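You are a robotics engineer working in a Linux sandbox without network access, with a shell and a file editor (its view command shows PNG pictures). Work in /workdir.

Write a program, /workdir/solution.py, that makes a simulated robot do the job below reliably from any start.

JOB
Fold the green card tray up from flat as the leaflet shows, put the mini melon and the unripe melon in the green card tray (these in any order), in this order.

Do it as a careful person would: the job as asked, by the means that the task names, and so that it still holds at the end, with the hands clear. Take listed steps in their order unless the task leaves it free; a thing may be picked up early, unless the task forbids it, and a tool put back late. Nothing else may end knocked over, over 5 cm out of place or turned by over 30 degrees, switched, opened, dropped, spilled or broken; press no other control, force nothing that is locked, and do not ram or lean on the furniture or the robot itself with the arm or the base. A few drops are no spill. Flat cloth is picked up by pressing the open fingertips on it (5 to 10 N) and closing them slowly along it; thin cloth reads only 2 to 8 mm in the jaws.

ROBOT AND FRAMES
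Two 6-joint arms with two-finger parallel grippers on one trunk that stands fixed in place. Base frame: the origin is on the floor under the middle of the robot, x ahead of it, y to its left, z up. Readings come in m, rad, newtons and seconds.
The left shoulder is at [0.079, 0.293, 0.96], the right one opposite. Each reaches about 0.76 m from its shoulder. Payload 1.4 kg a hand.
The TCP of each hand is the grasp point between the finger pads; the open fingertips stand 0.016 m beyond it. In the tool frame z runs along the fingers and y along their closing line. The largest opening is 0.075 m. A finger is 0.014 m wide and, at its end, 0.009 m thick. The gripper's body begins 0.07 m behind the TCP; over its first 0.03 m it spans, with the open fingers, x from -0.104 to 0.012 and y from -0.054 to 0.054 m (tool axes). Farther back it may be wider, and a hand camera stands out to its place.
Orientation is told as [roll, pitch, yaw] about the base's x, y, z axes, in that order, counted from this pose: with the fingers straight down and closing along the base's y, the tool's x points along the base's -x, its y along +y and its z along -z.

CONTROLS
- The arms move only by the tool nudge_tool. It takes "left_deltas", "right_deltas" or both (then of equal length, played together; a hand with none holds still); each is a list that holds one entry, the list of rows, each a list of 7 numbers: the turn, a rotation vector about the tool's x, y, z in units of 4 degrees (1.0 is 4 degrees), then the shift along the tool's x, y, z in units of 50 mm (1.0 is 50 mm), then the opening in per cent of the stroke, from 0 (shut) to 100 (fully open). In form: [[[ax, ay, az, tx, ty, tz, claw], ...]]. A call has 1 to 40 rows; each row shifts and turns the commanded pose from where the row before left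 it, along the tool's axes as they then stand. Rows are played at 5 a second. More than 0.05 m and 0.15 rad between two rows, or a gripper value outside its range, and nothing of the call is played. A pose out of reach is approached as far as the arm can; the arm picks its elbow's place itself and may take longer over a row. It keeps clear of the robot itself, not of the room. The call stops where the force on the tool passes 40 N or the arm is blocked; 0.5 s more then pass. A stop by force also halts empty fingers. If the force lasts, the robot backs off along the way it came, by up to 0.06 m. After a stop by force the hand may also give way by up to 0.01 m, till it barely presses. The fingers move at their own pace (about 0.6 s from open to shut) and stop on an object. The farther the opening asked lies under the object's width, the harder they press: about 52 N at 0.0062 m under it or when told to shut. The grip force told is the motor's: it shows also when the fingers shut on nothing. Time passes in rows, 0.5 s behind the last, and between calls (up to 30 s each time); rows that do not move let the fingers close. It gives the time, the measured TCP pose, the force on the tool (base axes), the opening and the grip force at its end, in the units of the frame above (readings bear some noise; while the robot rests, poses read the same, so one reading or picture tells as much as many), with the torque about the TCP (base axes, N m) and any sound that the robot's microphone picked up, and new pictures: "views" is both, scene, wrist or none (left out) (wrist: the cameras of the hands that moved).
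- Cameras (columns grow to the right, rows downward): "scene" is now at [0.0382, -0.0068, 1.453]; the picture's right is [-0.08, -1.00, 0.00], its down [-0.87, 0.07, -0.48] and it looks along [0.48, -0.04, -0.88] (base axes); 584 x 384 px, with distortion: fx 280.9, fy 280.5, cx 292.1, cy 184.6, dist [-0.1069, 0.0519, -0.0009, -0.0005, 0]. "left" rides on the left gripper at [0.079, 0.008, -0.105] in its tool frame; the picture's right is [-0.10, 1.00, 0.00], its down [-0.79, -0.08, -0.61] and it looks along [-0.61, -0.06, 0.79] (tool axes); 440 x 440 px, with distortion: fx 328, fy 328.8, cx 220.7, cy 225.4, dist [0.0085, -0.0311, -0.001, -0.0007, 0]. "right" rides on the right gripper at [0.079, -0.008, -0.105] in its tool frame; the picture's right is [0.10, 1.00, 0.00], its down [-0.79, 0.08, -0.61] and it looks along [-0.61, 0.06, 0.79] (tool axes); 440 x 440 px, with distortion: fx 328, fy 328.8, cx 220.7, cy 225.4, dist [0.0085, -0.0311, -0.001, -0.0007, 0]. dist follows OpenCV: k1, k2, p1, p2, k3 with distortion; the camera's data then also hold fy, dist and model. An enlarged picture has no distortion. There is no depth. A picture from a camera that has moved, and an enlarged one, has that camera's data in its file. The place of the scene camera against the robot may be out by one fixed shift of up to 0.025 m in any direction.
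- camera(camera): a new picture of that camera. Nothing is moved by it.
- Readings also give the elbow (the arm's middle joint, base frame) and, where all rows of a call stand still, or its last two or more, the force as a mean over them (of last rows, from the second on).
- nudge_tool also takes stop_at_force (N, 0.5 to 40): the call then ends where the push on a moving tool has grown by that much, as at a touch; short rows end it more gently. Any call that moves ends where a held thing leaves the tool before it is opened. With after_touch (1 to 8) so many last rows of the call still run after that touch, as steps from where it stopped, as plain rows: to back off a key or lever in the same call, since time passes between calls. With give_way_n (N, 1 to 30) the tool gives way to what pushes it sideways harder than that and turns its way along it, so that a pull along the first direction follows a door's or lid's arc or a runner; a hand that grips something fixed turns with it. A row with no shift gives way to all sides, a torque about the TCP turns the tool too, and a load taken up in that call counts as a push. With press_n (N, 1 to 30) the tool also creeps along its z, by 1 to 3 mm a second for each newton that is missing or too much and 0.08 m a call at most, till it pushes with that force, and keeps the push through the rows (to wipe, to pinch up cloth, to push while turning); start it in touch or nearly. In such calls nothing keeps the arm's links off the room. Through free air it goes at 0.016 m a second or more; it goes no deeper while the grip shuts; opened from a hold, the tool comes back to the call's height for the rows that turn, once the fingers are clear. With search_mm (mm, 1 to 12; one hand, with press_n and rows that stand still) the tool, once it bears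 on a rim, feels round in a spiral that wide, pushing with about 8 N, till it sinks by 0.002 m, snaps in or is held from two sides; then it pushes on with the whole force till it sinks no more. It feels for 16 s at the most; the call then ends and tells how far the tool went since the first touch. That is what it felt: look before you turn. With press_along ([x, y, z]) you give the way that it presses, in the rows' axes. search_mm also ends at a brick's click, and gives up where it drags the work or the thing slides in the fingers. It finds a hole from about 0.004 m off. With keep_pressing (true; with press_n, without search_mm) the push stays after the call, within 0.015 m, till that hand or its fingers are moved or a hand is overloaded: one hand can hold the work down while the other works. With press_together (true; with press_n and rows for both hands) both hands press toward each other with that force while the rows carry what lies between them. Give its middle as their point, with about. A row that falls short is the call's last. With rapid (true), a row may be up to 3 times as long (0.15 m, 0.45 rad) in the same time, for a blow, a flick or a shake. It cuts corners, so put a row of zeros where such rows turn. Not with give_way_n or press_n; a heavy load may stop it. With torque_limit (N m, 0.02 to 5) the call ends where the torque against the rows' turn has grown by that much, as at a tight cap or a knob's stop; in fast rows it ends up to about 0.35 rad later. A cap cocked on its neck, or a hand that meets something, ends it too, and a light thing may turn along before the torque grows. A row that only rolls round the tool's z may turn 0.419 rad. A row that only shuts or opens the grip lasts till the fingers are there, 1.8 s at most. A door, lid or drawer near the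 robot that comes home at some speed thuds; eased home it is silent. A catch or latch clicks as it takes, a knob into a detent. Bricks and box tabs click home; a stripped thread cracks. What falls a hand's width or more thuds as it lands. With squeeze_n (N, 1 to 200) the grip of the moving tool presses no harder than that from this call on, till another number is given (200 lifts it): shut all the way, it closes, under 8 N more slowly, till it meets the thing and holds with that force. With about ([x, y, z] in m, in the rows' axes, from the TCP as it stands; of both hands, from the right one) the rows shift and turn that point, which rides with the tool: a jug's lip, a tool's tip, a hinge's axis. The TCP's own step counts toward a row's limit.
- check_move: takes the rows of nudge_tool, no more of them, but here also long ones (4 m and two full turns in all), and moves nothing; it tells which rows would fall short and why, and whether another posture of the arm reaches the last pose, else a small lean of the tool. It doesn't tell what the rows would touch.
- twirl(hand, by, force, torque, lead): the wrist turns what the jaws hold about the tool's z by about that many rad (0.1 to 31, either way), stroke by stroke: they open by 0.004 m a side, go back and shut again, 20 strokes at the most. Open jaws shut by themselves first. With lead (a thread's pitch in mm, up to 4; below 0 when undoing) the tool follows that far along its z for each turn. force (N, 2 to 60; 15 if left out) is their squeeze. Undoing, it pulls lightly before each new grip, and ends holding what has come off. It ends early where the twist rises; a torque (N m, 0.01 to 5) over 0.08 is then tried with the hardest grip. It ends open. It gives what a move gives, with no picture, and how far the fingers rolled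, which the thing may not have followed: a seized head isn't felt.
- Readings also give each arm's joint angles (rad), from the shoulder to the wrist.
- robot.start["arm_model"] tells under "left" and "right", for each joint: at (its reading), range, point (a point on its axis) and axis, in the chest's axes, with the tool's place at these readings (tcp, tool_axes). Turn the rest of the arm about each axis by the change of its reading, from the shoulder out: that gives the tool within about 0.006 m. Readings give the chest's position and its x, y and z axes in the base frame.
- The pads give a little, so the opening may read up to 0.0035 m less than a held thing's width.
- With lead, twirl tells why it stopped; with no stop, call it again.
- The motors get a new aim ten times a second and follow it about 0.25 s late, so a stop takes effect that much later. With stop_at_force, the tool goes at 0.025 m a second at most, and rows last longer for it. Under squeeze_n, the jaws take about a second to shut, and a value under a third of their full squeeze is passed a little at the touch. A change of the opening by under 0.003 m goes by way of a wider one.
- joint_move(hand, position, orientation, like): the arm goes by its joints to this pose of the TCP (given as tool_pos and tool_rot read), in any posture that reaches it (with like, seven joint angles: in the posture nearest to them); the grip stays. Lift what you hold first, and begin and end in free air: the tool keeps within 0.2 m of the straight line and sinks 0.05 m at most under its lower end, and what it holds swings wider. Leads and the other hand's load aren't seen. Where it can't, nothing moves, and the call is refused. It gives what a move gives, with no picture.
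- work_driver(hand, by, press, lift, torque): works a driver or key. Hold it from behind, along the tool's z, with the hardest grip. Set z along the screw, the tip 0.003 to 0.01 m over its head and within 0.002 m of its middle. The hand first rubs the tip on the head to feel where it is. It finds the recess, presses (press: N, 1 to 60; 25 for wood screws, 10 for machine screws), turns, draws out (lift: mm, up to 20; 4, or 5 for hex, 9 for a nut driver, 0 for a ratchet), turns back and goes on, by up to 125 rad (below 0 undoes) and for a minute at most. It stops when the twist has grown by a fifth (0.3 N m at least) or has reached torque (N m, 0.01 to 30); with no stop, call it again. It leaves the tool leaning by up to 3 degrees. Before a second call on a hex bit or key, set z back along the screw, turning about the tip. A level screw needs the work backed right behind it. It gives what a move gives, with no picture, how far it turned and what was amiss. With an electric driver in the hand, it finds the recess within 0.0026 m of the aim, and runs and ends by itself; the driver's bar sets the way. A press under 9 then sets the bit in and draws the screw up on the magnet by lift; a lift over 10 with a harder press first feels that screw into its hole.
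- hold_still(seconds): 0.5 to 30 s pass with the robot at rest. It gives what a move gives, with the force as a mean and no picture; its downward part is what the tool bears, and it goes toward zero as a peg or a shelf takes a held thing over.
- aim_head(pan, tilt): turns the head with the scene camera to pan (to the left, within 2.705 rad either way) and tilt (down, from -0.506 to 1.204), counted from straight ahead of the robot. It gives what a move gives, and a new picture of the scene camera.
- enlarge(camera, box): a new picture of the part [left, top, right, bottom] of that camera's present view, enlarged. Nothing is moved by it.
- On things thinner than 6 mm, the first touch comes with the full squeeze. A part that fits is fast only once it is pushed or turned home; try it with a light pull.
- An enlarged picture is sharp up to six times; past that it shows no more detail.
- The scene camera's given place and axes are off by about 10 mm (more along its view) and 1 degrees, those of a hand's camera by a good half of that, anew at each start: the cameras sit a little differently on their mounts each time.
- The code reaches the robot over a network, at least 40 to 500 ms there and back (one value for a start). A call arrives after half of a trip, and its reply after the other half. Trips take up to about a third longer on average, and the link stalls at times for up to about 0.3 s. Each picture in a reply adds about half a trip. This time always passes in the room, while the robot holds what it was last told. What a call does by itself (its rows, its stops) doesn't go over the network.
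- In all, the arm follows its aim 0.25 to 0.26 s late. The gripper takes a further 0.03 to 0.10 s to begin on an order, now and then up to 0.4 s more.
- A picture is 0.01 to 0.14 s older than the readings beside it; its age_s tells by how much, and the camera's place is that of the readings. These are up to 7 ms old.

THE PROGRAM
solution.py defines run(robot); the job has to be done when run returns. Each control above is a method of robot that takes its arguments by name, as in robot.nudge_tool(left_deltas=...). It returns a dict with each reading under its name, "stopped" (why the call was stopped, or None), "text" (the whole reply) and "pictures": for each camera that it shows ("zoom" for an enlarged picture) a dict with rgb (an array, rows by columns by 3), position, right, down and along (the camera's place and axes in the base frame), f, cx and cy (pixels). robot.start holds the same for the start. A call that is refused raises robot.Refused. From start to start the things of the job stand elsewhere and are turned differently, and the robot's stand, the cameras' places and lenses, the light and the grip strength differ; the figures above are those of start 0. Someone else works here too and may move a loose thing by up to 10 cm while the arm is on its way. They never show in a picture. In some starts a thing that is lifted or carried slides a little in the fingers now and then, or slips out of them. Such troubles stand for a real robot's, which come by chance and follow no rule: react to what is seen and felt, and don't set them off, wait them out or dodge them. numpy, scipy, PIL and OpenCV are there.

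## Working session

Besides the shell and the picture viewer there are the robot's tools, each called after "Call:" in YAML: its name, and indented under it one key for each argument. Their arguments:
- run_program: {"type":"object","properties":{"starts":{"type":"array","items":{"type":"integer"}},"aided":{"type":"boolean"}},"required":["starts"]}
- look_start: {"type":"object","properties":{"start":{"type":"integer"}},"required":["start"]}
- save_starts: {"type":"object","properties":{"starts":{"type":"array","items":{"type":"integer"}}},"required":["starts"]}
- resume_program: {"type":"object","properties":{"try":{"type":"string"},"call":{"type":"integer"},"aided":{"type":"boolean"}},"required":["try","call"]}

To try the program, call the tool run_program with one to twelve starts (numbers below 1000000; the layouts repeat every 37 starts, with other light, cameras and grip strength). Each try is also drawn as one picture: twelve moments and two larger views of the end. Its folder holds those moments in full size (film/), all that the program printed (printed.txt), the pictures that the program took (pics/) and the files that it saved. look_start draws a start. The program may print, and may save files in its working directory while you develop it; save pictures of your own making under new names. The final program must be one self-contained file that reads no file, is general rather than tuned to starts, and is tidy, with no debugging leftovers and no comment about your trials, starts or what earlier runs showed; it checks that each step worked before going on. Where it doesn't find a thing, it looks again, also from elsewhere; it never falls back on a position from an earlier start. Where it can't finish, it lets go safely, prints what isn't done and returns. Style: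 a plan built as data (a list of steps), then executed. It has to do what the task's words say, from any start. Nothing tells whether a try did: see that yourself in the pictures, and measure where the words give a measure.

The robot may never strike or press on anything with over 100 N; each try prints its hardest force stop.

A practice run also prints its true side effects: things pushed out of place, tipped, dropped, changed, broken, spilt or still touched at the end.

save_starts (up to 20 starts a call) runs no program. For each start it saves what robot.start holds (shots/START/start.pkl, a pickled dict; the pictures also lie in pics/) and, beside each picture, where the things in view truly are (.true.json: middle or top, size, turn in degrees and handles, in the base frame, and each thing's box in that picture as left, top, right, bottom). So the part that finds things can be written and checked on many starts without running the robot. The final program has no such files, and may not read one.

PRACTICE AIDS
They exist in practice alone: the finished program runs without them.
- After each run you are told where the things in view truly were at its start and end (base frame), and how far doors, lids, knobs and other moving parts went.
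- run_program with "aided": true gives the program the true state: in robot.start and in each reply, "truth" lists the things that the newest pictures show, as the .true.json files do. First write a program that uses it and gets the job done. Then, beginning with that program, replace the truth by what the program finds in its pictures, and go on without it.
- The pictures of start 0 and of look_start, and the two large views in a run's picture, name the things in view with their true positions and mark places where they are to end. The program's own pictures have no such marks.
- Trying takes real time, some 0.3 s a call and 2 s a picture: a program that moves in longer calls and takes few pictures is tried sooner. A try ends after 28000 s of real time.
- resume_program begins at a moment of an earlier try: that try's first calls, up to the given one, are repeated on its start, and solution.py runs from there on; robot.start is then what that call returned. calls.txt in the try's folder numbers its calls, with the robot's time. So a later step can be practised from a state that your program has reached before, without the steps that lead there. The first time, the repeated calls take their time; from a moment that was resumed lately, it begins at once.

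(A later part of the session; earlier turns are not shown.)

```bash
cd /workdir; pgrep -af mock.py; cat src/f_steps.py
```

```text
# ------------------------------------------------------------------ doing the steps

DRAG_FORCE, FOLD_FORCES, RIM_FORCE = 10, (16, 24), 18
LIGHT_SQUEEZE, MELON_SQUEEZE, FULL_SQUEEZE = 14, 22, 200
TAB_SQUEEZES = [(FULL_SQUEEZE, 14, 14), (24, 12, 16), (FULL_SQUEEZE, 8, 14), (FULL_SQUEEZE, 16, 12), (34, 10, 16)]  # a pinch, then two slides
GRASP_DEPTHS = [(0, 0), (0.005, 0), (0.01, 0), (0.004, 0.008), (0.008, 0.008), (0.004, 0.015), (0.008, 0.015), (0.008, 0.022)]
CREASE_SECONDS, LOOKOUT, LAY_REACH, HOPELESS = 8, 0.15, 0.535, 7
ALL_WAYS = unit(np.array([way for way in product((-1, 0, 1), (-1, 0, 1), (0, 1)) if any(way)]))
PARKED = {arm: np.array([swing, -0.05, 1.45, 1.4, np.pi / 2, 0.0]) for arm, swing in zip(ARMS, (-0.4, 0.05))}


class Moved(StepFailed):
    """A thing is no longer where the stroke was planned for."""


def parked(arm, swing=None):
    """A pose high up and out of the way. The right arm stays in front of its shoulder: the table may end at a wall there."""
    return chain(arm, PARKED[arm] if swing is None else np.array([swing, *PARKED[arm][1:]]), FULL_OPENING)[0]


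class Job:
    """What is known of the table, and the actions of which the steps are made."""

    def __init__(self, robot):
        self.rig = Rig(robot)
        self.eyes = Eyes(self.rig)
        self.tray, self.leaflet, self.rest, self.table, self.melons = None, None, None, None, {}
        self.holder, self.hold_force, self.held = None, 0, None
        self.clicks, self.pried = Counter(), set()  # by end; the creases at whose edge a lift has been tried
        self.tried, self.spurned = [], []  # the tool's axes in this try at a step, and in the tries that went wrong

    def obstacles(self, *but):
        things = self.leaflet, self.rest, *self.melons.values()
        return [thing for thing in things if thing and not any(thing is other for other in but)]

    # ---- looking

    def sweep(self, arm, swings=(0.05, 0.4, 0.75)):
        """A hand's views of the table from high above it, and its poses for them."""
        views, poses = [], []
        for swing in swings:
            self.travel(arm, parked(arm, swing))
            views.append(self.eyes.hand(arm))
            poses.append(self.rig.pose(arm))
        self.travel(arm, parked(arm))
        return views, poses

    def park(self, arms=ARMS):
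        for arm in sorted(arms, key=lambda arm: -self.rig.pose(arm).tip[2]):
            if length(self.rig.pose(arm).p - parked(arm).p) > 0.02 and not self.holds(arm):
                self.travel(arm, parked(arm))

    def survey(self):
        """Finds the tray, the table, the leaflet, the melons and their rest."""
        for arm in ARMS:
            self.rise(arm, 0.12)
        self.park()
        for swings in ((0.05, 0.4, 0.75), (0.2, 0.55, 0.9)):
            arms, hands = zip(*((arm, view) for arm in ARMS for view in self.eyes.learn_mount(arm, *self.sweep(arm, swings))))
            if seen := self.eyes.calibrate(arms, hands):
                break
        else:
            raise StepFailed("the flat tray is not seen")
        views = [self.eyes.scene(), *seen.views[1:]]
        self.tray, self.leaflet, self.table = seen.tray, find_leaflet(views), find_table(views, seen.tray)
        if len(self.note_melons(views)) == 2:
            self.rest = Rest.under(*self.melons.values())

    def inland(self, point):
        """How far a point lies within the part of the table that is known to be there."""
        return cv2.pointPolygonTest(self.table, numbers(point[:2]), True)

    def note_melons(self, views):
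        """Notes each melon as the surest of these views shows it, and tells which were seen."""
        sights = sorted(((share / (0.005 + view.doubt[3] * length(melon.centre - view.position)), name, melon) for view in views
                         for name, (melon, share) in find_melons(view).items()), key=lambda sight: sight[0])
        seen = {name: melon for _, name, melon in sights}
        self.melons.update(seen)
        return set(seen)

    def find_melon(self, name):
        """Looks for a melon with the arms out of the way: by the scene camera, then by each hand."""
        self.melons.pop(name, None)
        self.park()
        if name not in self.note_melons([self.eyes.scene()]) and not any(name in self.note_melons(self.sweep(arm)[0]) for arm in ARMS):
            raise StepFailed(f"the {name} is not seen")

    def inspect(self):
        """Looks the tray over with both hands off it."""
        self.let_go()
        self.park()
        self.look(ARMS, self.tray.loose_creases())

    def look(self, arms, creases=(), search=False):
        """Brings the tray up to date; gives how far these hands truly are from where they read."""
        seen = self.eyes.sight(self.tray, arms, creases, search)
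        if seen.share < 0.4:
            raise StepFailed("the tray is not seen clearly")
        self.tray = seen.tray
        return [view.error[:3] for view in seen.views[1:]]

    def lookout(self, arm, pose):
        """The pose above this one from which the hand's camera sees the most, as far as the other arm leaves room."""
        way = raised(arm, joints_for(arm, pose), TABLE + LOOKOUT)
        clear = [*(self.room_at(arm, np.array(way), FULL_OPENING)[2:] > 0.012), False]
        return chain(arm, way[min(1 + clear.index(False), len(way) - 1)], FULL_OPENING)[0]

    def line_up(self, posture, stroke_of):
        """Looks at the tray from above a stroke, and fits the posture to where the hand sees it."""
        arm, planned = posture.arm, self.tray
        lookout = self.lookout(arm, posture.pose(0))
        if self.held:
            self.travel(arm, lookout.opened(0.0), 0.13)
        else:
            self.travel(arm, lookout)
        error, = self.look([arm])
        if self.tray.distance_to(planned) > 0.02 or np.abs(self.tray.numbers() - planned.numbers())[3:].max() > 0.25:
            raise Moved("the tray is not as it was")
        if not self.held:
            self.rig.move(arm, [lookout.opened(float(posture.pose(0).opening))] * 2)
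        return replace(posture, shift=posture.shift - error, path=stroke_of(self.tray).path)

    def look_back(self, arm, creases=(), search=False):
        """Looks at the tray from above the place where a hand has just worked."""
        self.travel(arm, self.lookout(arm, self.rig.pose(arm)).opened(self.rig.told[arm].opening))
        self.look([arm], creases, search)

    # ---- getting about

    def room_at(self, arm, q, opening):
        """An arm's least gap, at each of these joint angles, to the other arm and the things that stand about."""
        balls = arm_balls(arm, q, opening)
        return np.minimum(gap_between(balls, self.rig.balls(OTHER[arm])) - 0.022, room_in_scene(balls, self.obstacles()))

    def room_over_tray(self, arm, q, opening):
        return self.tray.room_for(arm_balls(arm, q, opening)).min(-1) - 0.01 if self.tray else np.ones(q.shape[:-1])

    def way_out(self, arm, q, opening):
        """Joint angles on the way from a tight spot into free air, each step the one that gains the most room."""
        way, best = [q], -np.inf
        while len(way) < 14:
            options = joints_for(arm, chain(arm, way[-1])[0].shifted(0.015 * ALL_WAYS))
            options = np.vstack([options, way[-1] + 0.04 * np.eye(6)[:3], way[-1] - 0.04 * np.eye(6)[:3]])
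            options = options[joint_room(options) >= min(joint_room(q), 0.03)]
            merit = sum(-np.exp(-room(arm, options, opening) / 0.01) for room in (self.room_at, self.room_over_tray))
            if not len(options) or merit.max() <= best or best > -0.003:
                break
            way.append(options[merit.argmax()])
            best = merit.max()
        return way

    def travel(self, arm, goal, least_height=0.0):
        """Brings a hand through free air to a pose, by the first of several ways that keeps clear of everything."""
        rig = self.rig
        rig.resettle(arm)
        start, best, most = rig.told[arm], None, -np.inf
        opening = max(rig.pose(arm).opening, goal.opening)
        ends = rig.joints(arm), joints_for(arm, goal)
        if joint_room(ends[1]) < -0.02:
            raise StepFailed(f"a pose is out of the {arm} arm's reach")
        enough = min(0.015, *self.room_at(arm, np.array(ends), opening) - 0.002)
        for tight, share, height in product((False, True), (0, 0.5, 1), (least_height, 0.16, 0.23, 0.3)):
            if not share and height == least_height:
                exits = [self.way_out(arm, q, opening) if tight else [q] for q in ends]
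            out, back = (way[:-1] + raised(arm, way[-1], TABLE + height) for way in exits)
            middle = (out[-1] + back[-1]) / 2
            across = [out[-1], *([middle + share * (PARKED[arm] - middle)] if share else []), back[-1]]
            way = joint_way([*out[:-1], *across, *back[-2::-1]])
            room = min(self.room_at(arm, way, opening).min(), self.room_over_tray(arm, joint_way(across), opening).min())
            if room > most:
                best, most = way, room
            if room >= enough:
                break
        if most < min(enough, 0.002):
            self.note(f"NOWAY {most:.3f} {enough:.3f} {self.room_at(arm, np.array(ends), opening)} {np.round(ends, 2).tolist()} {rig.joints(OTHER[arm]).round(2)}", arm)
            raise StepFailed(f"the {arm} arm has no clear way")
        openings = np.linspace(start.opening, goal.opening, len(best))
        rig.move(arm, [chain(arm, q, opening)[0] for q, opening in zip(best[1:-1], openings[1:])] + [goal])
        if rig.astray(arm) and length(rig.pose(arm).p - goal.p) < 0.04:
            rig.resettle(arm)
            rig.move(arm, [goal])
        if not rig.arrives(arm, goal, 0.015):
            raise StepFailed(f"the {arm} hand did not get where it was sent")

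    def descend(self, arm, goal):
        """From a lookout, straight down to a pose."""
        way = raised(arm, joints_for(arm, goal), self.rig.told[arm].tip[2] - 0.03)
        if joint_room(way[0]) < -0.02:
            raise StepFailed(f"a pose is out of the {arm} arm's reach")
        self.rig.move(arm, [chain(arm, q, goal.opening)[0] for q in way[::-1]])
        if not self.rig.arrives(arm, goal, 0.012):
            raise StepFailed(f"the {arm} hand did not get down to its place")

    def rise(self, arm, by):
        """Straight up, as far as the other arm leaves room."""
        pose, opening = self.rig.pose(arm), self.rig.told[arm].opening
        way = np.array(raised(arm, self.rig.joints(arm), pose.tip[2] + by))
        gaps = gap_between(arm_balls(arm, way, opening), self.rig.balls(OTHER[arm]))
        count = [*(gaps[1:] > min(gaps[0], ARM_GAP - 0.01)), False].index(False)
        self.rig.move(arm, [chain(arm, q, opening)[0] for q in way[1:count + 1]], step=0.02)

    def make_way(self, arm, poses, gap=0.1):
        """Takes the other arm off if it is near one of these poses of a hand, or the way up from them."""
        other = OTHER[arm]
        way = np.array([q for pose in poses for q in raised(arm, joints_for(arm, pose), TABLE + LOOKOUT)])
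        if gap_between(arm_balls(arm, way, FULL_OPENING), self.rig.balls(other)).min() < gap:
            self.park([other])

    def let_go(self):
        if arm := self.holder:
            self.make_way(arm, [self.rig.pose(arm)], 0.07)
            self.holder = None
            self.rise(arm, 0.09)

    def back_off(self):
        """After trouble: frees both hands, the upper one first, and takes them out of the way, but for one with a melon."""
        rig, self.holder = self.rig, None
        arms = sorted(ARMS, key=lambda arm: -rig.pose(arm).tip[2])
        for arm in arms:
            pose = rig.pose(arm)
            rig.told[arm] = pose.opened(0.0 if self.holds(arm) else min(pose.opening + 0.015 * (pose.opening > 0.001), FULL_OPENING))
            rig.unsure.add(arm)
            with suppress(StepFailed):
                rig.move(arm, [rig.told[arm]] * 2)
                self.rise(arm, TABLE + 0.12 - pose.tip[2])
        for arm in arms * 2:
            with suppress(StepFailed):
                self.park([arm])

    # ---- a place at which the arms can work

    def effort(self, steps, tray, limit=np.inf):
        """The cost of doing the steps in turn, beginning with this tray, the first counting most; it gives up above the limit."""
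        total = 0.0
        for number, step in enumerate(steps):
            stroke = step.stroke(tray)
            rising = tray.folded({crease: max(tray.angles[crease], np.radians(50)) for crease in step.result if crease[0] == "wall"})
            barred = catches(rising) or step.swings and not self.may_stand(step.after(tray), tray)
            cost = HOPELESS if barred else min(plan_hold(step.hold(tray, stroke.trays), stroke, self.obstacles())[0], HOPELESS)
            total += cost ** 2 / (1 + number)
            if total > limit:
                break
            tray = tray if barred and step.swings else step.after(tray)
        return total

    def may_stand(self, goal, start=None):
        """Whether the middle of the floor lies where there is surely table, and the card keeps clear of all things on its way there."""
        if any(self.inland(goal.at(end * 0.1, side * 0.03)) < 0 for end, side in product(SIDES, SIDES)) or catches(goal):
            return False
        rim = self.tray.local(MODEL.place(MODEL.frames(self.tray), slice(None, None, 5))[0])
        places = [(start or self.tray).toward(goal, share) for share in np.linspace(0, 1, 6)]
        rims = np.pad([place.at(0, 0) + rim @ turn(UP * place.yaw).T for place in places], ((0, 0), (0, 0), (0, 1)))
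        rooms = (thing.room_for(rims).min(1) for thing in self.obstacles())
        return all(room.min() >= min(room[0], 0.022) - 0.003 for room in rooms)

    def handles(self):
        return [side for side in SIDES if self.tray.degrees("wall", side) > 70]

    def places_around(self, spins=(0,), fineness=1):
        grid = np.arange(-0.18, 0.19, 0.03) / fineness
        return [self.tray.shifted((x, y), np.radians(spin) / fineness) for x, y, spin in product(grid, grid, spins)]

    def better_place(self, steps):
        """If the arms cannot do the first of these steps well where the tray is, a better place for all of them.
        If they cannot do it at all, and no place is found, the search is made finer."""
        tray, goal = self.tray, None
        if (first := self.effort(steps[:1], tray)) < 2.7 ** 2:
            return None
        least = self.effort(steps, tray) - 3
< truncated lines 273-373 >
...t.shifted(UP * (TABLE - first.point[2]))
        height = self.rig.touch_down(posture.arm, start, 0.009)
        return posture.shifted(UP * (height - start.p[2] if height else 0)), bool(height)

    def push_through(self, step, spare=0, **options):
        """Runs a step's stroke, but for so many waypoints at its end."""
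        posture, _ = self.set_before(self.get_set(step))
        arm, first, start = posture.arm, posture.path[0], posture.pose(0)
        run_up = [pushing(arm, start.shifted(first.lead * 0.014 * (t - 1)), first.force * t) for t in (0.33, 0.67)]
        self.tray = step.after(self.tray)
        self.rig.move(arm, run_up + posture.aims()[:len(posture.path) - spare], **options)
        self.note("pushed", arm)
        return posture

    def withdraw(self, step, arm, way):
        """Takes the hand off the card, and looks what has become of it."""
        self.rig.move(arm, way, step=0.015)
        self.look_back(arm, step.creases(), step.swings)
        if not step.done(self):
            self.pried.difference_update(step.result)

    def lift_edge(self, step):
        """Where no table is felt the fingertips go lower; if its edge then was in their way, the tray is slid from it."""
        posture, on_table = self.set_before(self.get_set(step))
        posture = posture if on_table else posture.shifted(-UP * 0.006)
        rig, arm, lead, start = self.rig, posture.arm, posture.path[0].lead, posture.pose(0)
        rig.move(arm, [pushing(arm, start.shifted(-lead * before), lead * push - UP * down)
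                       for before, push, down in [(0.009, 1, 2), (0.004, 3, 2), (0, 5, 3), (0, 8, 3), (0, 10, 3), (0, 10, 1)]])
        beyond = lead @ (rig.pose(arm).tip - start.tip)
        self.note(f"at edge {beyond * 1e3:.0f} dz {posture.shift[2] * 1e3:.0f} {on_table}", arm)
        if beyond < 0.02:
            self.tray = step.after(self.tray)
            rig.move(arm, posture.shifted(lead * max(beyond - 0.002, 0)).aims())
            self.note("lifted", arm)
        here = Pose(rig.pose(arm).p, posture.R)
        self.pried.update(step.result)
        self.withdraw(step, arm, [here.shifted(UP * 0.004), here.shifted(UP * 0.012 - lead * 0.036)])
        if not on_table and not step.done(self):
            places = (self.tray.shifted(lead * by) for by in (0.035, -0.03))
            if goal := next(filter(self.may_stand, places), None):
                self.drag(goal)

    def swing(self, step):
        if not self.may_stand(step.after(self.tray)):
            raise StepFailed("there is no room to turn the blank")
        posture = self.push_through(step)
        self.withdraw(step, posture.arm, [posture.pose(-1).shifted(UP * up - posture.path[-1].lead * 0.02) for up in (0.003, 0.03)])

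    def fold_wall(self, step):
        """The wall is taken on until its ears bear on the flaps, and held there so that the crease takes a set.
        What the hand trails by past upright is made up; a wall that has stood before is pressed harder."""
        force, last = FOLD_FORCES[int(max(self.tray.degrees(*crease) for crease in step.result) > 60)], -SPARE_WAYPOINTS - 1
        posture = self.push_through(step, SPARE_WAYPOINTS + 5)
        rig, arm, out = self.rig, posture.arm, -posture.path[0].lead
        posture = posture.shifted(-out * np.clip((rig.pose(arm).tip - posture.pose(last - 5).tip) @ out - 0.002, 0, 0.012))
        rig.move(arm, posture.aims()[last - 4:last + 1])
        while last < -1 and rig.load(arm) < force:
            last += 1
            rig.move(arm, [posture.aims()[last]])
        self.note(f"pushed {last}", arm)
        rig.wait(CREASE_SECONDS)
        self.withdraw(step, arm, [posture.pose(last).shifted(UP * up + out * off) for up, off in ((0.015, 0.012), (0.035, 0.035), (0.06, 0.05))])

    def turn_ear(self, step):
        posture = self.push_through(step)
        self.rig.wait(CREASE_SECONDS)
        inward = posture.path[-1].lead
        self.withdraw(step, posture.arm, [posture.pose(index) for index in range(len(posture.path) - 1, -1, -2) if posture.path[index].lead @ inward > 0])

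    def nudge(self, step):
        posture = self.push_through(step)
        self.withdraw(step, posture.arm, [posture.pose(0).shifted(-posture.path[0].lead * 0.012)])

    def raise_flap(self, step):
        posture = self.push_through(step)
        self.rig.wait(CREASE_SECONDS)
        out = -posture.path[0].lead
        self.withdraw(step, posture.arm, [posture.pose(-1).shifted(UP * up + out * off) for up, off in ((0.01, 0.04), (0.035, 0.06))])

    def roll_flap(self, step):
        """Rolls the inner wall down. Then the holding hand lets go, so that the tray can settle between the jaws."""
        rig, out = self.rig, self.tray.way(step.end, 0)
        afresh = self.tray.degrees("inner", step.end) < ROLLED_BEFORE
        posture = self.push_through(step, squeeze_n=FULL_SQUEEZE if afresh else LIGHT_SQUEEZE)
        arm, last, holder, self.holder = posture.arm, posture.pose(-1), self.holder, None
        rig.play(holder, [rig.told[holder].shifted(UP * 0.02)], step=0.007)
        self.seat_tabs(step.end, arm, last.shifted(out * (last.opening - 0.008) / 2).opened(0.0))
        home, here = self.clicks[step.end] > 0, rig.pose(arm).p
        clear = Pose(here, last.R, 0.035) if home else Pose(here + out * 0.008, last.R, FULL_OPENING)
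        rig.move(arm, [clear] * 4, squeeze_n=FULL_SQUEEZE)
        rig.move(arm, [clear.shifted(UP * 0.07)], step=0.015)
        self.look_back(arm, () if home else step.creases())
        if self.tray.closed(step.end):
            self.press_rim(step.end, arm, Pose(np.array([*here[:2], last.p[2] + TABLE + OUTER + CARD - last.tip[2] + posture.shift[2]]), last.R))

    def seat_tabs(self, end, arm, shut):
        """A hard pinch lifts the tabs over the floor and brings them above their slots; a light one, slid down, draws
        them in. The slots are narrow, so this is tried with several squeezes, till the tabs click."""
        rig, before, inward = self.rig, self.rig.clicks - self.clicks[end], self.tray.way(-end, 0)
        for attempt, (pinch, *slides) in enumerate(TAB_SQUEEZES):
            if attempt:
                rig.play(arm, [Pose(rig.pose(arm).p, shut.R, 0.018)] * 3 + [shut.opened(0.018)])
            raised_a_little = shut.shifted(UP * 0.003)
            rig.play(arm, [raised_a_little.shifted(inward * 0.004 * (not attempt))] * 2 + [raised_a_little] * 3, squeeze_n=pinch)
            self.note("pinched", arm)
            for squeeze, depth in zip(slides, (0.008, 0.012)):
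                rig.play(arm, [rig.told[arm]] * 3 + [shut.shifted(-UP * depth)] * 3, step=0.003, squeeze_n=squeeze)
                self.note("pressed", arm)
                self.clicks[end] = rig.clicks - before
                if self.clicks[end] >= 2:
                    return

    def press_rim(self, end, arm, rim):
        """Presses on the top of an end wall, to drive its tabs all the way down."""
        rig, before, above = self.rig, self.rig.clicks, rim.shifted(UP * 0.024)
        rig.move(arm, [rig.told[arm].opened(0.0)] * 3)
        self.descend(arm, above)
        rig.play(arm, [rim, *[pushing(arm, rim, -UP * RIM_FORCE)] * 4], step=0.006)
        self.note("pressed rim", arm)
        rig.move(arm, [above], step=0.012)
        self.rise(arm, 0.05)
        self.clicks[end] += rig.clicks - before

    # ---- the melons

    def holds(self, arm):
        """Whether a hand has a melon in its jaws."""
        if self.held and self.rig.pose(self.held.arm).opening < 0.035:
            self.held = None
        return bool(self.held) and self.held.arm == arm

    def carries(self, name):
        return any(map(self.holds, ARMS)) and self.held.name == name

    def in_tray(self, name):
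        return name in self.melons and (np.abs(self.tray.local(self.melons[name].centre)) < [HALF_LENGTH - 0.02, HALF_WIDTH - 0.012, 0.055]).all()

    def from_melon_arm(self, point):
        """How far a point is from the shoulder that is nearest to the melons."""
        spot = self.rest.at(0, 0) if self.rest else point
        return length((point - min(ARM_BASE.values(), key=lambda base: length(base - spot)))[:2])

    def bring_tray(self, _):
        """Slides the folded tray to where the arm that takes the melons reaches all of its floor."""
        places = sorted(self.places_around(), key=lambda place: max(self.from_melon_arm(place.at(0, 0)), LAY_REACH - 0.025) + 0.3 * place.distance_to(self.tray))
        self.drag(next(filter(self.may_stand, places), self.tray))

    def way_to_roll(self, name):
        """The way in which a melon that is too far for a sure grip comes nearer by rolling, but not off its rest."""
        if not (melon := self.melons.get(name)) or self.in_tray(name):
            return None
        way = min((heading(melon.yaw + side * np.pi / 2) for side in SIDES), key=lambda way: melon.shifted(way * 0.06).beyond_reach())
        gain = melon.beyond_reach() - melon.shifted(way * 0.06).beyond_reach()
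        at_edge = self.rest and self.rest.bears(melon) and (self.rest.at(0, 0) - melon.centre) @ way < -0.028
        return None if at_edge or melon.beyond_reach() < -gain / 5 else way

    def look_closely(self, name, arm, within, retreat):
        """Looks at a melon with the hand's camera, and gives how far that shifts it; if it is not about where it was, the hand goes back."""
        planned = self.melons[name]
        seen = min((melon for melon, _ in find_melons(self.eyes.hand(arm)).values()), key=lambda melon: length(melon.centre - planned.centre), default=None)
        if not seen or length(seen.centre - planned.centre) > within:
            self.rig.move(arm, [retreat], step=0.015)
            raise Moved(f"the {name} is not where it was")
        self.melons[name] = seen
        return seen.centre - planned.centre

    def plan_at(self, name, makers, arms, like=None):
        """The best of some strokes at a melon, where the hand's readings would have it; best with the tool's axes like these."""
        def choice(arm, maker):
            stroke = maker(melon.shifted(-self.eyes.hand_error(arm)), arm).unlike(self.spurned)
            return arm, stroke if like is None else stroke.tolled(lambda R: 5 * squared_turn(R, like))

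        melon = self.melons[name]
        ground = Ground(melon.centre[2] - self.eyes.hand_error(arms[0])[2] - 0.031)
        return plan_alone([choice(arm, maker) for arm in arms for maker in makers], [ground, self.tray, *self.obstacles(melon, self.rest)])[1]

    def roll_melon(self, step):
        """Rolls a far melon a little nearer; the next rail of the rest stops it."""
        rig, name = self.rig, step.melon
        self.let_go()
        self.find_melon(name)
        if (way := self.way_to_roll(name)) is None:
            return
        makers = [partial(melon_roll, way=way, over=over) for over in (0.02, 0.014, 0.008, 0.002)]
        if not (posture := self.plan_at(name, makers, ARMS)):
            raise StepFailed(f"no hand can reach over the {name}")
        arm, lookout = posture.arm, posture.pose(0).shifted(UP * 0.015 - posture.R[:, 2] * 0.06).opened(FULL_OPENING)
        self.travel(arm, lookout)
        self.look_closely(name, arm, 0.05, lookout)
        posture = self.plan_at(name, makers, [arm], posture.R) or posture
        rig.move(arm, [lookout.opened(0.0)] * 3 + [posture.pose(0)], step=0.015)
        rig.move(arm, posture.aims(), step=0.005)
        self.note("rolled", arm)
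        rig.move(arm, [posture.pose(-1).shifted(UP * 0.03)], step=0.012)
        self.find_melon(name)

    def pick_melon(self, step):
        """Closes in on a melon in stages, looking at it anew at each."""
        rig, name = self.rig, step.melon
        self.let_go()
        self.find_melon(name)
        if self.in_tray(name):
            return
        makers = [partial(melon_grasp, short=short, back=back) for short, back in GRASP_DEPTHS]
        if not (posture := self.plan_at(name, makers, ARMS)):
            raise StepFailed(f"no hand can reach the {name}")
        arm, self.tried = posture.arm, [posture.R]
        self.travel(arm, posture.pose(0))
        for stage in (1, 2, 3):
            self.look_closely(name, arm, 0.06 / stage, posture.pose(0))
            posture = self.plan_at(name, makers, [arm], posture.R) or posture
            lag, free = rig.told[arm].p - rig.pose(arm).p, rig.load(arm)
            rig.move(arm, [posture.pose(index).shifted(lag) for index in (stage - 1, stage)], step=0.013 - 0.003 * stage)
            self.note(f"stage {stage} lag {(lag * 1e3).round()} now {((posture.pose(stage).p - rig.pose(arm).p) @ posture.R * 1e3).round()}", arm)
        if length(posture.pose(3).p - rig.pose(arm).p) > 0.011:
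            rig.move(arm, [posture.pose(1)], step=0.01)
            raise StepFailed(f"the fingers did not get round the {name}")
        if rig.load(arm) > free + 4:
            lag = lag + UP * 0.008
            rig.move(arm, [posture.pose(3).shifted(lag)])
        grip = posture.pose(-1).shifted(lag)
        rig.move(arm, [grip], step=0.002)
        rig.move(arm, [grip.opened(0.0)] * 5, squeeze_n=MELON_SQUEEZE)
        melon = self.melons.pop(name)
        axis, offset = heading(melon.yaw) @ posture.R, (melon.centre - self.eyes.hand_error(arm) - posture.pose(-1).p) @ posture.R
        self.held = Held(name, arm, rig.pose(arm).opening, offset * [1, 0, 1], np.arctan(axis[2] / axis[0]))
        self.note("gripped", arm)
        self.rise(arm, 0.05)
        self.note("risen", arm)
        if not self.holds(arm):
            raise StepFailed(f"the {name} is not in the jaws")

    def lay_melon(self, step):
        """Sets the held melon down on the tray's floor, and looks whether it lies there."""
        rig, held, arm = self.rig, self.held, self.held.arm
        others = [melon for name, melon in self.melons.items() if self.in_tray(name)]
        makers = [partial(melon_lay, held=held, spin=spin, others=others) for spin in np.arange(18) * np.pi / 9]
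        (_, posture), maker = min(((plan_alone([(arm, maker(self.tray))], self.obstacles()), maker) for maker in makers),
                                  key=lambda option: option[0][0])
        if posture is None:
            raise StepFailed("the hand cannot get into the tray")
        self.make_way(arm, posture.ends())
        posture = self.line_up(posture, maker)
        pose = posture.pose(-1)
        self.descend(arm, pose.shifted(UP * 0.03).opened(0.0))
        height = rig.touch_down(arm, pose.opened(0.0), 0.023)
        posture = posture.shifted(UP * ((height or rig.pose(arm).p[2]) - pose.p[2]))
        self.note(f"laid {posture.shift[2] * 1e3:.0f}", arm)
        pose = posture.pose(-1)
        rig.move(arm, [pose.opened(0.0)] + [pose.opened(held.width + more) for more in (0.004, 0.008, 0.014)], squeeze_n=FULL_SQUEEZE)
        self.held = None
        rig.move(arm, [posture.pose(0)], step=0.012)
        self.look_back(arm)
        self.find_melon(held.name)
```

```bash
cd /workdir; cat src/g_run.py src/b_tray.py src/c_rig.py
```

```text
# ------------------------------------------------------------------ the plan

@dataclass(eq=False)
class Step:
    """One step: its action, the test that it is done, and for a fold its stroke, its hold and the angles it should leave.

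    A step that is not needed only tidies up for the next, and is passed over when its tries are spent.
    """
    name: str
    action: Callable
    done: Callable
    stroke: Callable = None
    hold: Callable = None
    result: dict = field(default_factory=dict)
    also_moves: tuple = ()
    swings: bool = False
    hold_force: float = 18
    end: int = 0
    melon: str = ""
    tries: int = 4
    needed: bool = True

    def creases(self):
        return (*self.result, *self.also_moves)

    def after(self, tray):
        return swung(tray) if self.swings else tray.folded({crease: np.radians(angle) for crease, angle in self.result.items()})


WALL_NAMES, END_NAMES = {-1: "near", 1: "far"}, {-1: "left", 1: "right"}


def wall_steps(side, inland):
    wall, name = ("wall", side), f"the {WALL_NAMES[side]} long wall"
    lift = Step(f"lift {name}", Job.lift_edge, lambda job: job.tray.degrees(*wall) > (8 if wall in job.pried else 36), lambda tray: edge_lift(tray, wall, inland),
                lambda tray, trays: wall_hold(tray, side, trays), {wall: 18}, hold_force=24, tries=6)
    fold = Step(f"fold {name}", Job.fold_wall, lambda job: job.tray.degrees(*wall) > 72, lambda tray: wall_fold(tray, side),
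                lambda tray, trays: fold_hold(tray, side, trays), {wall: 86, ("ear", -1, side): -12, ("ear", 1, side): -12}, hold_force=24)
    return lift, [fold, replace(fold, name=f"crease {name} again", done=lambda job: job.tray.degrees(*wall) > 81, tries=2, needed=False)]


def end_steps(end, inland):
    """The steps that turn an end's ears in, and those that close the end over them."""
    outer, inner, name = ("outer", end), ("inner", end), f"the {END_NAMES[end]} end"
    walls, ears = [("wall", side) for side in SIDES], [("ear", end, side) for side in SIDES]

    def hold(tray, trays):
        return end_hold(tray, end, trays)

    def rolled(job):
        return job.tray.closed(end)

    def lifted(job):
        start, rising, *_ = job.tray.panels()[inner]
        return rolled(job) or (start + INNER * rising)[2] > TABLE + (0.01 if outer in job.pried else 0.035)

    def ear_steps(side):
        ear, wall, ear_name = ("ear", end, side), ("wall", side), f"the {WALL_NAMES[side]} ear of {name}"
        turn_in = Step(f"turn in {ear_name}", Job.turn_ear, lambda job: rolled(job) or job.tray.degrees(*ear) > 70,
                       lambda tray: ear_turn(tray, end, side), hold, {ear: 87}, (wall,))
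        return (turn_in,
                replace(turn_in, name=f"square {ear_name}", done=lambda job: rolled(job) or job.tray.degrees(*ear) > 81, tries=2, needed=False),
                Step(f"straighten the {WALL_NAMES[side]} long wall", Job.nudge, lambda job: rolled(job) or job.tray.degrees(*wall) > 84,
                     lambda tray: wall_nudge(tray, side), hold, {wall: 86}, tries=2, needed=False))

    turn_in, square, straighten = zip(*map(ear_steps, SIDES))
    roll = Step(f"roll the inner wall of {name} over", Job.roll_flap, rolled, lambda tray: flap_roll(tray, end), hold,
                {outer: 90, inner: 180}, hold_force=15, end=end)
    return [turn_in[0], square[0], turn_in[1], square[1]], [
        *turn_in, *square, *straighten,
        Step(f"lift the flap of {name}", Job.lift_edge, lifted, lambda tray: edge_lift(tray, outer, inland), hold, {outer: 6, inner: 6}, hold_force=22, tries=6),
        Step(f"raise the outer wall of {name}", Job.raise_flap, lambda job: job.tray.degrees(*outer) > 24, lambda tray: flap_raise(tray, end),
             hold, {outer: 50, inner: 10}, (*walls, *ears)),
        roll, replace(roll, name=f"seat the tabs of {name}", done=lambda job: job.clicks[end] >= 2, tries=2, needed=False)]


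def melon_steps(name):
    return [Step(f"roll the {name} nearer", Job.roll_melon, lambda job: job.way_to_roll(name) is None, melon=name, needed=False),
            Step(f"pick up the {name}", Job.pick_melon, lambda job: job.in_tray(name) or job.carries(name), melon=name, tries=6),
            Step(f"lay the {name} in the tray", Job.lay_melon, lambda job: job.in_tray(name), melon=name, tries=6)]


def make_plan(job):
    """The stages in the leaflet's order. Within a stage, the first step that is not done is the next."""
    (lift_near, fold_near), (lift_far, fold_far) = (wall_steps(side, job.inland) for side in SIDES)
    (left_ears, close_left), (right_ears, close_right) = (end_steps(end, job.inland) for end in SIDES)
    nearest_first = sorted(MELONS, key=lambda name: job.from_melon_arm(job.melons[name].centre) if name in job.melons else np.inf)
    swing = Step("turn the blank aslant", Job.swing, lambda job: abs(np.degrees(job.tray.yaw) + 90) > 20 or lift_near.done(job),
                 blank_swing, pin_hold, also_moves=(("wall", 1),), swings=True, hold_force=7, tries=3, needed=False)
    return [("raise the long walls", [lift_far, swing, lift_near, *fold_near, *fold_far]),
            ("turn the ears in", [replace(step, tries=2, needed=False) for step in left_ears] + right_ears),
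            ("close the right end", close_right),
            ("close the left end", close_left),
            ("bring the tray within reach", [Step("slide the tray nearer", Job.bring_tray, lambda job: job.from_melon_arm(job.tray.at(0, 0)) < LAY_REACH, tries=2, needed=False)]),
            ("put the melons in the tray", [step for name in nearest_first for step in melon_steps(name)])]


def do_stage(job, steps, later):
    """Works through a stage, and backs off, looks and tries again where a step goes wrong. At its end the tray is looked over."""
    tries, spurned = Counter(), defaultdict(list)

    def pending(steps):
        return [step for step in steps if not step.done(job) and (step.needed or tries[step] < step.tries)]

    while pending(steps):
        step, *ahead = pending(steps) + pending(later) * bool(job.handles())
        if tries[step] >= step.tries:
            raise StepFailed(f"could not {step.name}")
        tries[step] += 1
        job.tried, job.spurned = [], spurned[step]
        try:
            if step.stroke:
                job.make_room([step, *(fold for fold in ahead if fold.stroke and (fold.needed or fold.swings))])
            job.begin(step)
            step.action(job, step)
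            if step.stroke and not pending(steps):
                job.inspect()
        except Moved as trouble:
            job.note(f"MOVED {trouble}", "left")
            tries[step] -= 0.75
        except StepFailed as trouble:
            print(f"Trouble in trying to {step.name}: {trouble}")
            spurned[step] += job.tried
            job.back_off()
            with suppress(StepFailed):
                job.look(ARMS, list(dict.fromkeys([*step.creases(), *job.tray.loose_creases()])))


def run(robot):
    job, plan = JOB(robot), [("the whole job", [])]
    try:
        job.survey()
        plan = make_plan(job)
        while plan:
            do_stage(job, plan[0][1], [step for _, steps in plan[1:] for step in steps])
            plan.pop(0)
    except StepFailed as trouble:
        print(f"Stopped: {trouble}. Not done: {'; '.join(title for title, _ in plan)}.")
    job.back_off()
# ------------------------------------------------------------------ the tray
# Tray axes: u along its length, v across, h up. A side is -1 or +1 along u (an end) or v (a long wall).

CARD = 0.003
SIDES = (-1, 1)
HALF_LENGTH, HALF_WIDTH, EAR_HINGE = 0.1233, 0.069, 0.120
WALL, OUTER, STRIP, INNER = 0.0634, 0.063, 0.0068, 0.0595
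EAR_OUTLINE = np.array([(0, 0.0025), (0.062, 0.0025), (0.062, 0.047), (0.039, 0.059), (0, 0.0617)])
KEPT_SHARE = 0.6  # of the angle to which a crease is held for a while
CREASES = ([("wall", s) for s in SIDES] + [("ear", e, s) for e in SIDES for s in SIDES]
           + [(name, e) for name in ("outer", "inner") for e in SIDES])


def rectangle(depth, half_width):
    return np.array([(0, -half_width), (depth, -half_width), (depth, half_width), (0, half_width)])


@dataclass
class Place:
    """Where a thing lies on the table, and the direction of its length."""
    x: float
    y: float
    yaw: float

    def way(self, u, v, h=0.0):
        c, s = np.cos(self.yaw), np.sin(self.yaw)
        return np.array([c * u - s * v, s * u + c * v, h])

    def at(self, u, v, h=0.0):
        return self.way(u, v, h) + [self.x, self.y, TABLE]

    def local(self, points):
        return (points - self.at(0, 0)) @ turn(UP * self.yaw)

    def shifted(self, by, spin=0.0):
        return replace(self, x=self.x + by[0], y=self.y + by[1], yaw=self.yaw + spin)

    def toward(self, goal, share):
        return self.shifted(share * (goal.at(0, 0) - self.at(0, 0)), share * (goal.yaw - self.yaw))

    def distance_to(self, other):
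        """About how far its corners lie from the other's."""
        return np.hypot(self.x - other.x, self.y - other.y) + 0.12 * abs(self.yaw - other.yaw)


@dataclass
class Tray(Place):
    """The tray, with the angle of each crease; "inner" is the sum of an end wall's two top creases."""
    angles: dict = field(default_factory=lambda: dict.fromkeys(CREASES, 0.0))

    @classmethod
    def of(cls, numbers):
        return cls(*numbers[:3], dict(zip(CREASES, numbers[3:])))

    def numbers(self):
        return np.array([self.x, self.y, self.yaw, *(self.angles[crease] for crease in CREASES)])

    def folded(self, changes):
        return replace(self, angles={**self.angles, **changes})

    def degrees(self, *crease):
        return np.degrees(self.angles[crease])

    def closed(self, end):
        return self.degrees("outer", end) > 78 and self.degrees("inner", end) > 160

    def loose_creases(self):
        """The creases that have been bent and that no closed end locks."""
        open_ends = [end for end in SIDES if not self.closed(end)]
        creases = [("wall", side) for side in SIDES if len(open_ends) == 2] + [("ear", end, side) for end in open_ends for side in SIDES]
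        flaps = [(name, end) for end in open_ends for name in ("outer", "inner") if self.degrees("outer", end) > 12]
        return [crease for crease in creases if abs(self.degrees(*crease)) > 8] + flaps

    def panels(self):
        """For each panel: a point on its hinge, the way away from the hinge, the way along it, and its outline."""
        found = {"floor": (self.at(-HALF_LENGTH, 0, CARD / 2), self.way(1, 0), self.way(0, 1),
                           rectangle(2 * HALF_LENGTH, HALF_WIDTH))}
        for s in SIDES:
            angle = self.angles["wall", s]
            rising, inward = self.way(0, s * np.cos(angle), np.sin(angle)), self.way(0, -s * np.sin(angle), np.cos(angle))
            hinge = self.at(0, s * HALF_WIDTH, CARD / 2)
            found["wall", s] = hinge, rising, self.way(1, 0), rectangle(WALL, EAR_HINGE)
            for e in SIDES:
                angle = self.angles["ear", e, s]
                found["ear", e, s] = (hinge + self.way(e * EAR_HINGE, 0),
                                      self.way(e, 0) * np.cos(angle) + inward * np.sin(angle), rising, EAR_OUTLINE)
        for e in SIDES:
            hinge, angle = self.at(e * HALF_LENGTH, 0, CARD / 2), self.angles["outer", e]
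            for name, depth, half in (("outer", OUTER, 0.0705), ("strip", STRIP, 0.0645), ("inner", INNER, 0.0645)):
                rising = self.way(e * np.cos(angle), 0, np.sin(angle))
                found[name, e] = hinge, rising, self.way(0, 1), rectangle(depth, half)
                hinge, angle = hinge + depth * rising, angle + self.angles["inner", e] / 2
        return found

    def corners(self):
        return np.vstack([hinge + outline @ [rising, along] for hinge, rising, along, outline in self.panels().values()])

    def room_for(self, balls, ignoring=()):
        """Each ball's gap to the nearest panel that is not ignored."""
        gaps = []
        for name, (hinge, rising, along, outline) in self.panels().items():
            if name not in ignoring:
                local = (balls[..., :3] - hinge) @ np.column_stack([rising, along, np.cross(rising, along)])
                gaps.append(length(local - np.clip(local, [*outline.min(0), 0], [*outline.max(0), 0])))
        return np.min(gaps, 0) - balls[..., 3] - CARD / 2


PLACE_FOR_WALLS, PLACE_FOR_ENDS = Tray(0.41, 0.08, np.radians(-55)), Tray(0.42, 0.03, np.radians(-80))  # where the arms work best


# ------------------------------------------------------------------ the robot

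ROW_SHIFT, ROW_TURN, ROWS_A_CALL = 0.045, 0.135, 40


def numbers(values):
    return [float(value) for value in values]


class Rig:
    """The robot, its newest readings, and the pose that each hand was last told."""

    def __init__(self, robot):
        self.robot, self.reply, self.clicks = robot, robot.start, 0
        self.told = {arm: self.pose(arm) for arm in ARMS}
        self.unsure = set(ARMS)

    def pose(self, arm):
        R = Rotation.from_euler("xyz", self.reply[arm + "_tool_rot"]).as_matrix() @ TOOL_DOWN
        return Pose(np.array(self.reply[arm + "_tool_pos"]), R, self.reply[arm + "_gripper_width"])

    def joints(self, arm):
        return np.delete(self.reply[arm + "_joint angles"], 2)

    def load(self, arm):
        """The upward force on a hand."""
        return self.reply[arm + "_wrist_force"][2]

    def balls(self, arm):
        return arm_balls(arm, self.joints(arm), self.pose(arm).opening)

    def all_balls(self):
        return np.vstack([self.balls(arm) for arm in ARMS])

    def call(self, control, **arguments):
        try:
            self.reply = {**self.reply, "stopped": None, "heard": "", **getattr(self.robot, control)(**arguments)}
        except self.robot.Refused as refusal:
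            raise StepFailed(f"{control} was refused: {refusal}") from None
        self.clicks += str(self.reply["heard"]).count("click")
        return self.reply

    def play(self, arm, goals, step=ROW_SHIFT, **options):
        """Takes a hand through the poses in straight lines, and tells whether it was stopped."""
        poses = [self.told[arm]]
        for goal in goals:
            start = poses[-1]
            shift, spin = goal.p - start.p, turn_vector(start.R.T @ goal.R)
            count = int(np.ceil(max(np.linalg.norm(shift) / step, np.linalg.norm(spin) / ROW_TURN, 1)))
            poses += [Pose(start.p + t * shift, start.R @ turn(t * spin), start.opening + t * (goal.opening - start.opening))
                      for t in np.arange(1, count + 1) / count]
        rows = [numbers([*turn_vector(a.R.T @ b.R) / np.radians(4), *a.R.T @ (b.p - a.p) / 0.05,
                         np.clip(100 * b.opening / FULL_OPENING, 0, 100)]) for a, b in zip(poses, poses[1:])]
        for first in range(0, len(rows), ROWS_A_CALL):
            if self.call("nudge_tool", **{arm + "_deltas": [rows[first:first + ROWS_A_CALL]]}, **options)["stopped"]:
                self.told[arm] = self.pose(arm).opened(poses[min(first + ROWS_A_CALL, len(rows))].opening)
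                self.unsure.update(ARMS)
                return True
        self.told[arm] = poses[-1]
        return False

    def move(self, arm, goals, step=ROW_SHIFT, **options):
        """The same, for a way on which nothing should stop the hand."""
        if self.play(arm, goals, step, **options):
            raise StepFailed(f"the {arm} hand was stopped: {self.reply['stopped']}")

    def arrives(self, arm, goal, within):
        """Whether a hand is so near its goal; one that is not is given a moment more."""
        if length(self.pose(arm).p - goal.p) > within:
            self.wait(1)
        return length(self.pose(arm).p - goal.p) <= within

    def astray(self, arm):
        """Whether a hand in free air is off its aim, as after rows that the robot left out."""
        pose, told = self.pose(arm), self.told[arm]
        return length(pose.p - told.p) > 0.008 or length(turn_vector(pose.R.T @ told.R)) > 0.05

    def resettle(self, arm):
        """After a stop or a press the robot's own aim for the hand is not known; this sets it anew, in free air."""
        if arm in self.unsure or self.astray(arm):
            self.told[arm] = pose = self.pose(arm).opened(self.told[arm].opening)
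            with suppress(StepFailed):
                self.call("joint_move", hand=arm, position=numbers(pose.p), like=self.reply[arm + "_joint angles"],
                          orientation=numbers(Rotation.from_matrix(pose.R @ TOOL_DOWN).as_euler("xyz")))
                self.unsure.discard(arm)

    def touch_down(self, arm, pose, above):
        """Lowers a hand toward a pose and on, till it bears on something; gives the height of the touch, if any."""
        self.move(arm, [pose.shifted(UP * above)], step=0.01)
        free = min(self.load(arm), 2.5)
        for depth in np.arange(0.008 - above, 0.016, 0.005):
            self.move(arm, [pose.shifted(-UP * depth)], step=0.005)
            if self.load(arm) > free + 4:
                return self.pose(arm).p[2] + 0.25 * (self.pose(arm).p[2] - self.told[arm].p[2] - 0.0015)
        return None

    def bear_down(self, arm, force):
        """A hand that touches presses straight down, by stages so as not to overshoot, and keeps on till it is moved."""
        for stage in (*np.arange(max(self.load(arm), 0) + 9, force - 3, 8), force):
            self.play(arm, [self.told[arm]] * 5, press_n=float(stage), keep_pressing=True, press_along=numbers(-self.told[arm].R[2]))
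            self.told[arm] = self.pose(arm).opened(self.told[arm].opening)
        self.unsure.add(arm)

    def wait(self, seconds):
        self.call("hold_still", seconds=seconds)
```

```bash
cd /workdir; sed -n 268,378p src/f_steps.py
```

```text
            return None
        least = self.effort(steps, tray) - 3
        handy = PLACE_FOR_ENDS if len(self.handles()) == 2 else PLACE_FOR_WALLS
        for fineness in (1, 2.5):
            places = sorted(self.places_around(range(-70, 71, 10) if self.handles() else [0], fineness),
                            key=lambda place: place.distance_to(handy) + 0.5 * place.distance_to(tray))
            better = (place for place in islice(filter(self.may_stand, places), 120) if self.effort(steps[:1], place) < first - 1)
            for place in islice(better, 20):
                toll = 20 * place.distance_to(tray)
                if (effort := self.effort(steps, place, least - toll) + toll) < least:
                    least, goal = effort, place
            if goal or first < HOPELESS ** 2:
                break
        return goal

    def make_room(self, steps):
        if goal := self.better_place(steps):
            for tolerance in (0, 0.02, 0.03, 0.04):
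                if self.tray.distance_to(goal) > tolerance:
                    self.drag(goal)

    def drag(self, goal):
        """Slides the tray to a place, or as far toward it as one arm can; a flat one only without turning."""
        rig, handles = self.rig, self.handles()
        goal = goal if handles else replace(goal, yaw=self.tray.yaw)
        if self.tray.distance_to(goal) < 0.015:
            return
        self.let_go()
        for share in (1, 0.6, 0.3):
            near = self.tray.toward(goal, share)
            makers = [partial(wall_carry, goal=near, side=side) for side in handles] or [partial(floor_drag, goal=near)]
            (_, posture), maker = min(((plan_alone([(arm, maker(self.tray)) for arm in ARMS], self.obstacles()), maker) for maker in makers),
                                      key=lambda option: option[0][0])
            if posture:
                break
        else:
            raise StepFailed("no arm can slide the tray")
        self.make_way(posture.arm, posture.ends())
        arm, posture = posture.arm, self.line_up(posture, maker)
        poses = [posture.pose(index) for index in range(len(posture.path))]
        if handles:
            self.descend(arm, poses[0])
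            rig.move(arm, [poses[0].opened(0.0)] * 3, squeeze_n=LIGHT_SQUEEZE)
            rig.move(arm, [pose.opened(0.0) for pose in poses], step=0.015)
            rig.move(arm, [poses[-1]] * 2, squeeze_n=FULL_SQUEEZE)
        else:
            self.descend(arm, poses[0].shifted(UP * 0.016))
            rig.move(arm, [poses[0].shifted(-UP * 0.002)], step=0.009)
            rig.play(arm, [pose.shifted(-UP * 0.002) for pose in [poses[0]] * 4 + poses], step=0.012,
                     press_n=DRAG_FORCE, press_along=numbers(-posture.R[2]))
            rig.unsure.add(arm)
        self.rise(arm, 0.04)
        self.tray = near
        self.look_back(arm, search=True)

    # ---- folding

    def beside_holder(self, stroke):
        """The cost of the free arm's best posture for a stroke, and that posture."""
        if not (postures := Postures(OTHER[self.holder], stroke, self.obstacles())):
            return np.inf, None
        cost, _, index = postures.best_beside(self.rig.pose(self.holder).tip[None], self.rig.balls(self.holder)[None], [0], ARM_GAP - 0.007)
        return cost, None if index is None else postures[index]

    def cost_to_stay(self, holding, stroke):
        """The cost of a stroke if the holding hand stays as it is."""
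        cramped = max(holding.margin - holding.room_for(self.rig.balls(self.holder)), 0)
        return self.beside_holder(stroke)[0] + holding.toll(self.rig.pose(self.holder).R) + 100 * cramped

    def get_set(self, step):
        """Sees that one hand holds the tray down for a step, and lines the other up above its stroke."""
        rig, stroke = self.rig, step.stroke(self.tray).unlike(self.spurned)
        holding = step.hold(self.tray, stroke.trays).unlike(self.spurned)
        cost, hold = plan_hold(holding, stroke, self.obstacles())
        if not self.holder or step.swings or not self.cost_to_stay(holding, stroke) < cost + 0.6:
            self.let_go()
            if hold is None:
                raise StepFailed("the arms cannot reach that part of the tray")
            self.tried = [hold.R]
            self.make_way(hold.arm, hold.ends())
            pose = replace(self.line_up(hold, lambda tray: step.hold(tray, [])), shift=hold.shift).pose(0)
            self.descend(hold.arm, pose.shifted(UP * 0.016))
            rig.move(hold.arm, [pose.shifted(-UP * 0.002)], step=0.009)
            self.holder, self.hold_force = hold.arm, 0
        if step.hold_force != self.hold_force:
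            rig.bear_down(self.holder, step.hold_force)
            self.hold_force = step.hold_force
        _, posture = self.beside_holder(step.stroke(self.tray).unlike(self.spurned))
        if posture is None:
            raise StepFailed("the free arm finds no posture for its stroke")
        self.tried = [posture.R]
        return self.line_up(posture, step.stroke)

    def set_before(self, posture):
        """Sets the fingertips a little before the start of a stroke. One that starts near the table is fitted
        to its felt height; gives that posture, and whether the table was felt."""
        first = posture.path[0]
        start = posture.pose(0).shifted(-first.lead * 0.014)
        if first.point[2] > TABLE + 0.005:
            self.descend(posture.arm, start)
            return posture, False
        self.descend(posture.arm, start.shifted(UP * 0.016))
        start = start.shifted(UP * (TABLE - first.point[2]))
        height = self.rig.touch_down(posture.arm, start, 0.009)
        return posture.shifted(UP * (height - start.p[2] if height else 0)), bool(height)

    def push_through(self, step, spare=0, **options):
        """Runs a step's stroke, but for so many waypoints at its end."""
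        posture, _ = self.set_before(self.get_set(step))
        arm, first, start = posture.arm, posture.path[0], posture.pose(0)
        run_up = [pushing(arm, start.shifted(first.lead * 0.014 * (t - 1)), first.force * t) for t in (0.33, 0.67)]
```

```bash
cd /workdir; python3 tr.py 056 124 'fold near' | cut -c1-900 | head -4; python3 tr.py 056 121 | cut -c1-600 | head -9
```

```text
--- 124
#74 151s fold near W; hold [48 23] r at [90 -132 7] z(-.37,.09) x-178; pushed r [98 -109 47] F[1 -23 7] w.0 (.298,.145,-58) W61,13 ; STOP #97 stopped in row 5 (right hand): arm was blocked (hand on something outside); comman; !! right hand was stopped: stopped in row 5 (right hand): arm was blocked (hand on something outside); commanded pose is now measured one; SEE l (.306,.143,-57) W31,11 [-1 E-12,0] [+1 E1,-1] W--30 E---12
#108 207s fold near W; aim l E---12; aim r E---12; hold [48 10] r at [90 -128 19] z(-.36,.22) x-175; pushed r [95 -109 46] F[4 -22 11] w.0 (.298,.144,-57) W61,13 ; STOP #125 row4 r 40N; !! right hand was stopped: row4 r 40N; SEE l (.306,.142,-57) W33,11 [-1 E-12,0 O1 I-3(t-0)] [+1 E1,-2 O0 I-3(t-0)] W--28 E---12
#136 254s fold near W; aim l E---12; aim r E---12; hold [48 10] r at [90 -127 21] z(-.36,.22) x-175; pushed r [94 -109 46] F[2 -21 11] w.1 (.298,.144,-57) W61,13 ; STOP #153 row5 r 40N; !! right hand was stopped: row5 r 40N; SEE l (.306,.142,-57) W33,11 [-1 E-12,0 O2 I-4(t-0)] [+1 E1,-2 O0 I-3(t-0)] W--28 E---12
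--- 121
survey (.445,.220,-100) W1,-3 [+1 E-1,-1] share .89 21mm scene [-23 11 -27 -2 9 21] mounts {'l': [.0, .0, .0], 'r': [-7.0, 2.0, 3.0]}; melons m [.438 -.286 .771] off [-8 4 -1] 2 u [.5 -.209 .771] off [-9 4 -1] 2; leaflet [.779 .289] 8 False
#23 drag to (.415,.130,-100) ; SEE l (.413,.136,-99) W1,-3 s.80W off 19mm
#36 104s lift far W; aim l s.59W off 19mm W+-4; hold [86 -24] l at [79 127 11] z(.25,.10) x-2; at edge 8 dz 5 False l [82 128 3] F[-3 3 5] w.0; lifted l [81 72 43] F[1 7 -2] w.0 (.431,.135,-100) W0,0 ; SEE l (.415,.137,-99) W2,28 [-1 E3,0] s.65W off 19mm W++28
#67 157s turn blank aslant; aim r W++29; aim l s.75W off 18mm W++30; hold [40 1] l at [-135 117 14] z(.17,.10) x15; pushed l [-140 115 13] F[0 3 -2] w.2 (.431,.135,-100) W0,0 ; SEE l (.416,.135,-99) W3,30 [-1 E2,1] s.69W off 18mm W++30
#98 206s turn blank aslant; aim r W-+4 W++29; aim l s.73W off 15mm W-+4 W++29; hold [41 -2] l at [-136 120 13] z(.17,.10) x-164; pushed l [-142 117 13] F[1 4 -1] w.2 (.431,.135,-100) W0,0 ; SEE l (.416,.137,-99) W4,30 [-1 E2,1] [+1 E0,1 O2 I-1(t-0)] s.78W off 17mm W-+4 W++30
#127 256s turn blank aslant; aim r W-+4 W++29; aim l s.75W off 18mm W-+5 W++30; hold [41 -0] l at [-135 117 14] z(.17,.10) x15; pushed l [-140 116 14] F[2 3 -2] w.0 (.432,.135,-100) W0,0 ; SEE l (.416,.136,-99) W5,29 [-1 E2,1] [+1 E0,2] s.69W off 18mm W-+5 W++29
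#158 drag to (.386,.076,-99) W; aim l W-+6 W++29; SEE l (.385,.073,-98) W6,-1 [+1 E0,1 O2 I0(t-0)] s.84W off 18mm W-+6
#177 366s lift near W; aim r W-+5; aim l s.65W off 19mm W-+6 W+-4; hold [42 -0] l at [-26 -137 7] z(.25,-.10) x2; at edge 40 dz 1 False l [-21 -107 10] F[-0 -1 -2] w.1; SEE l (.384,.075,-98) W15,-4 [+1 E1,1 O3 I0(t-0)] s.73W off 18mm W-+15 W+-4
```

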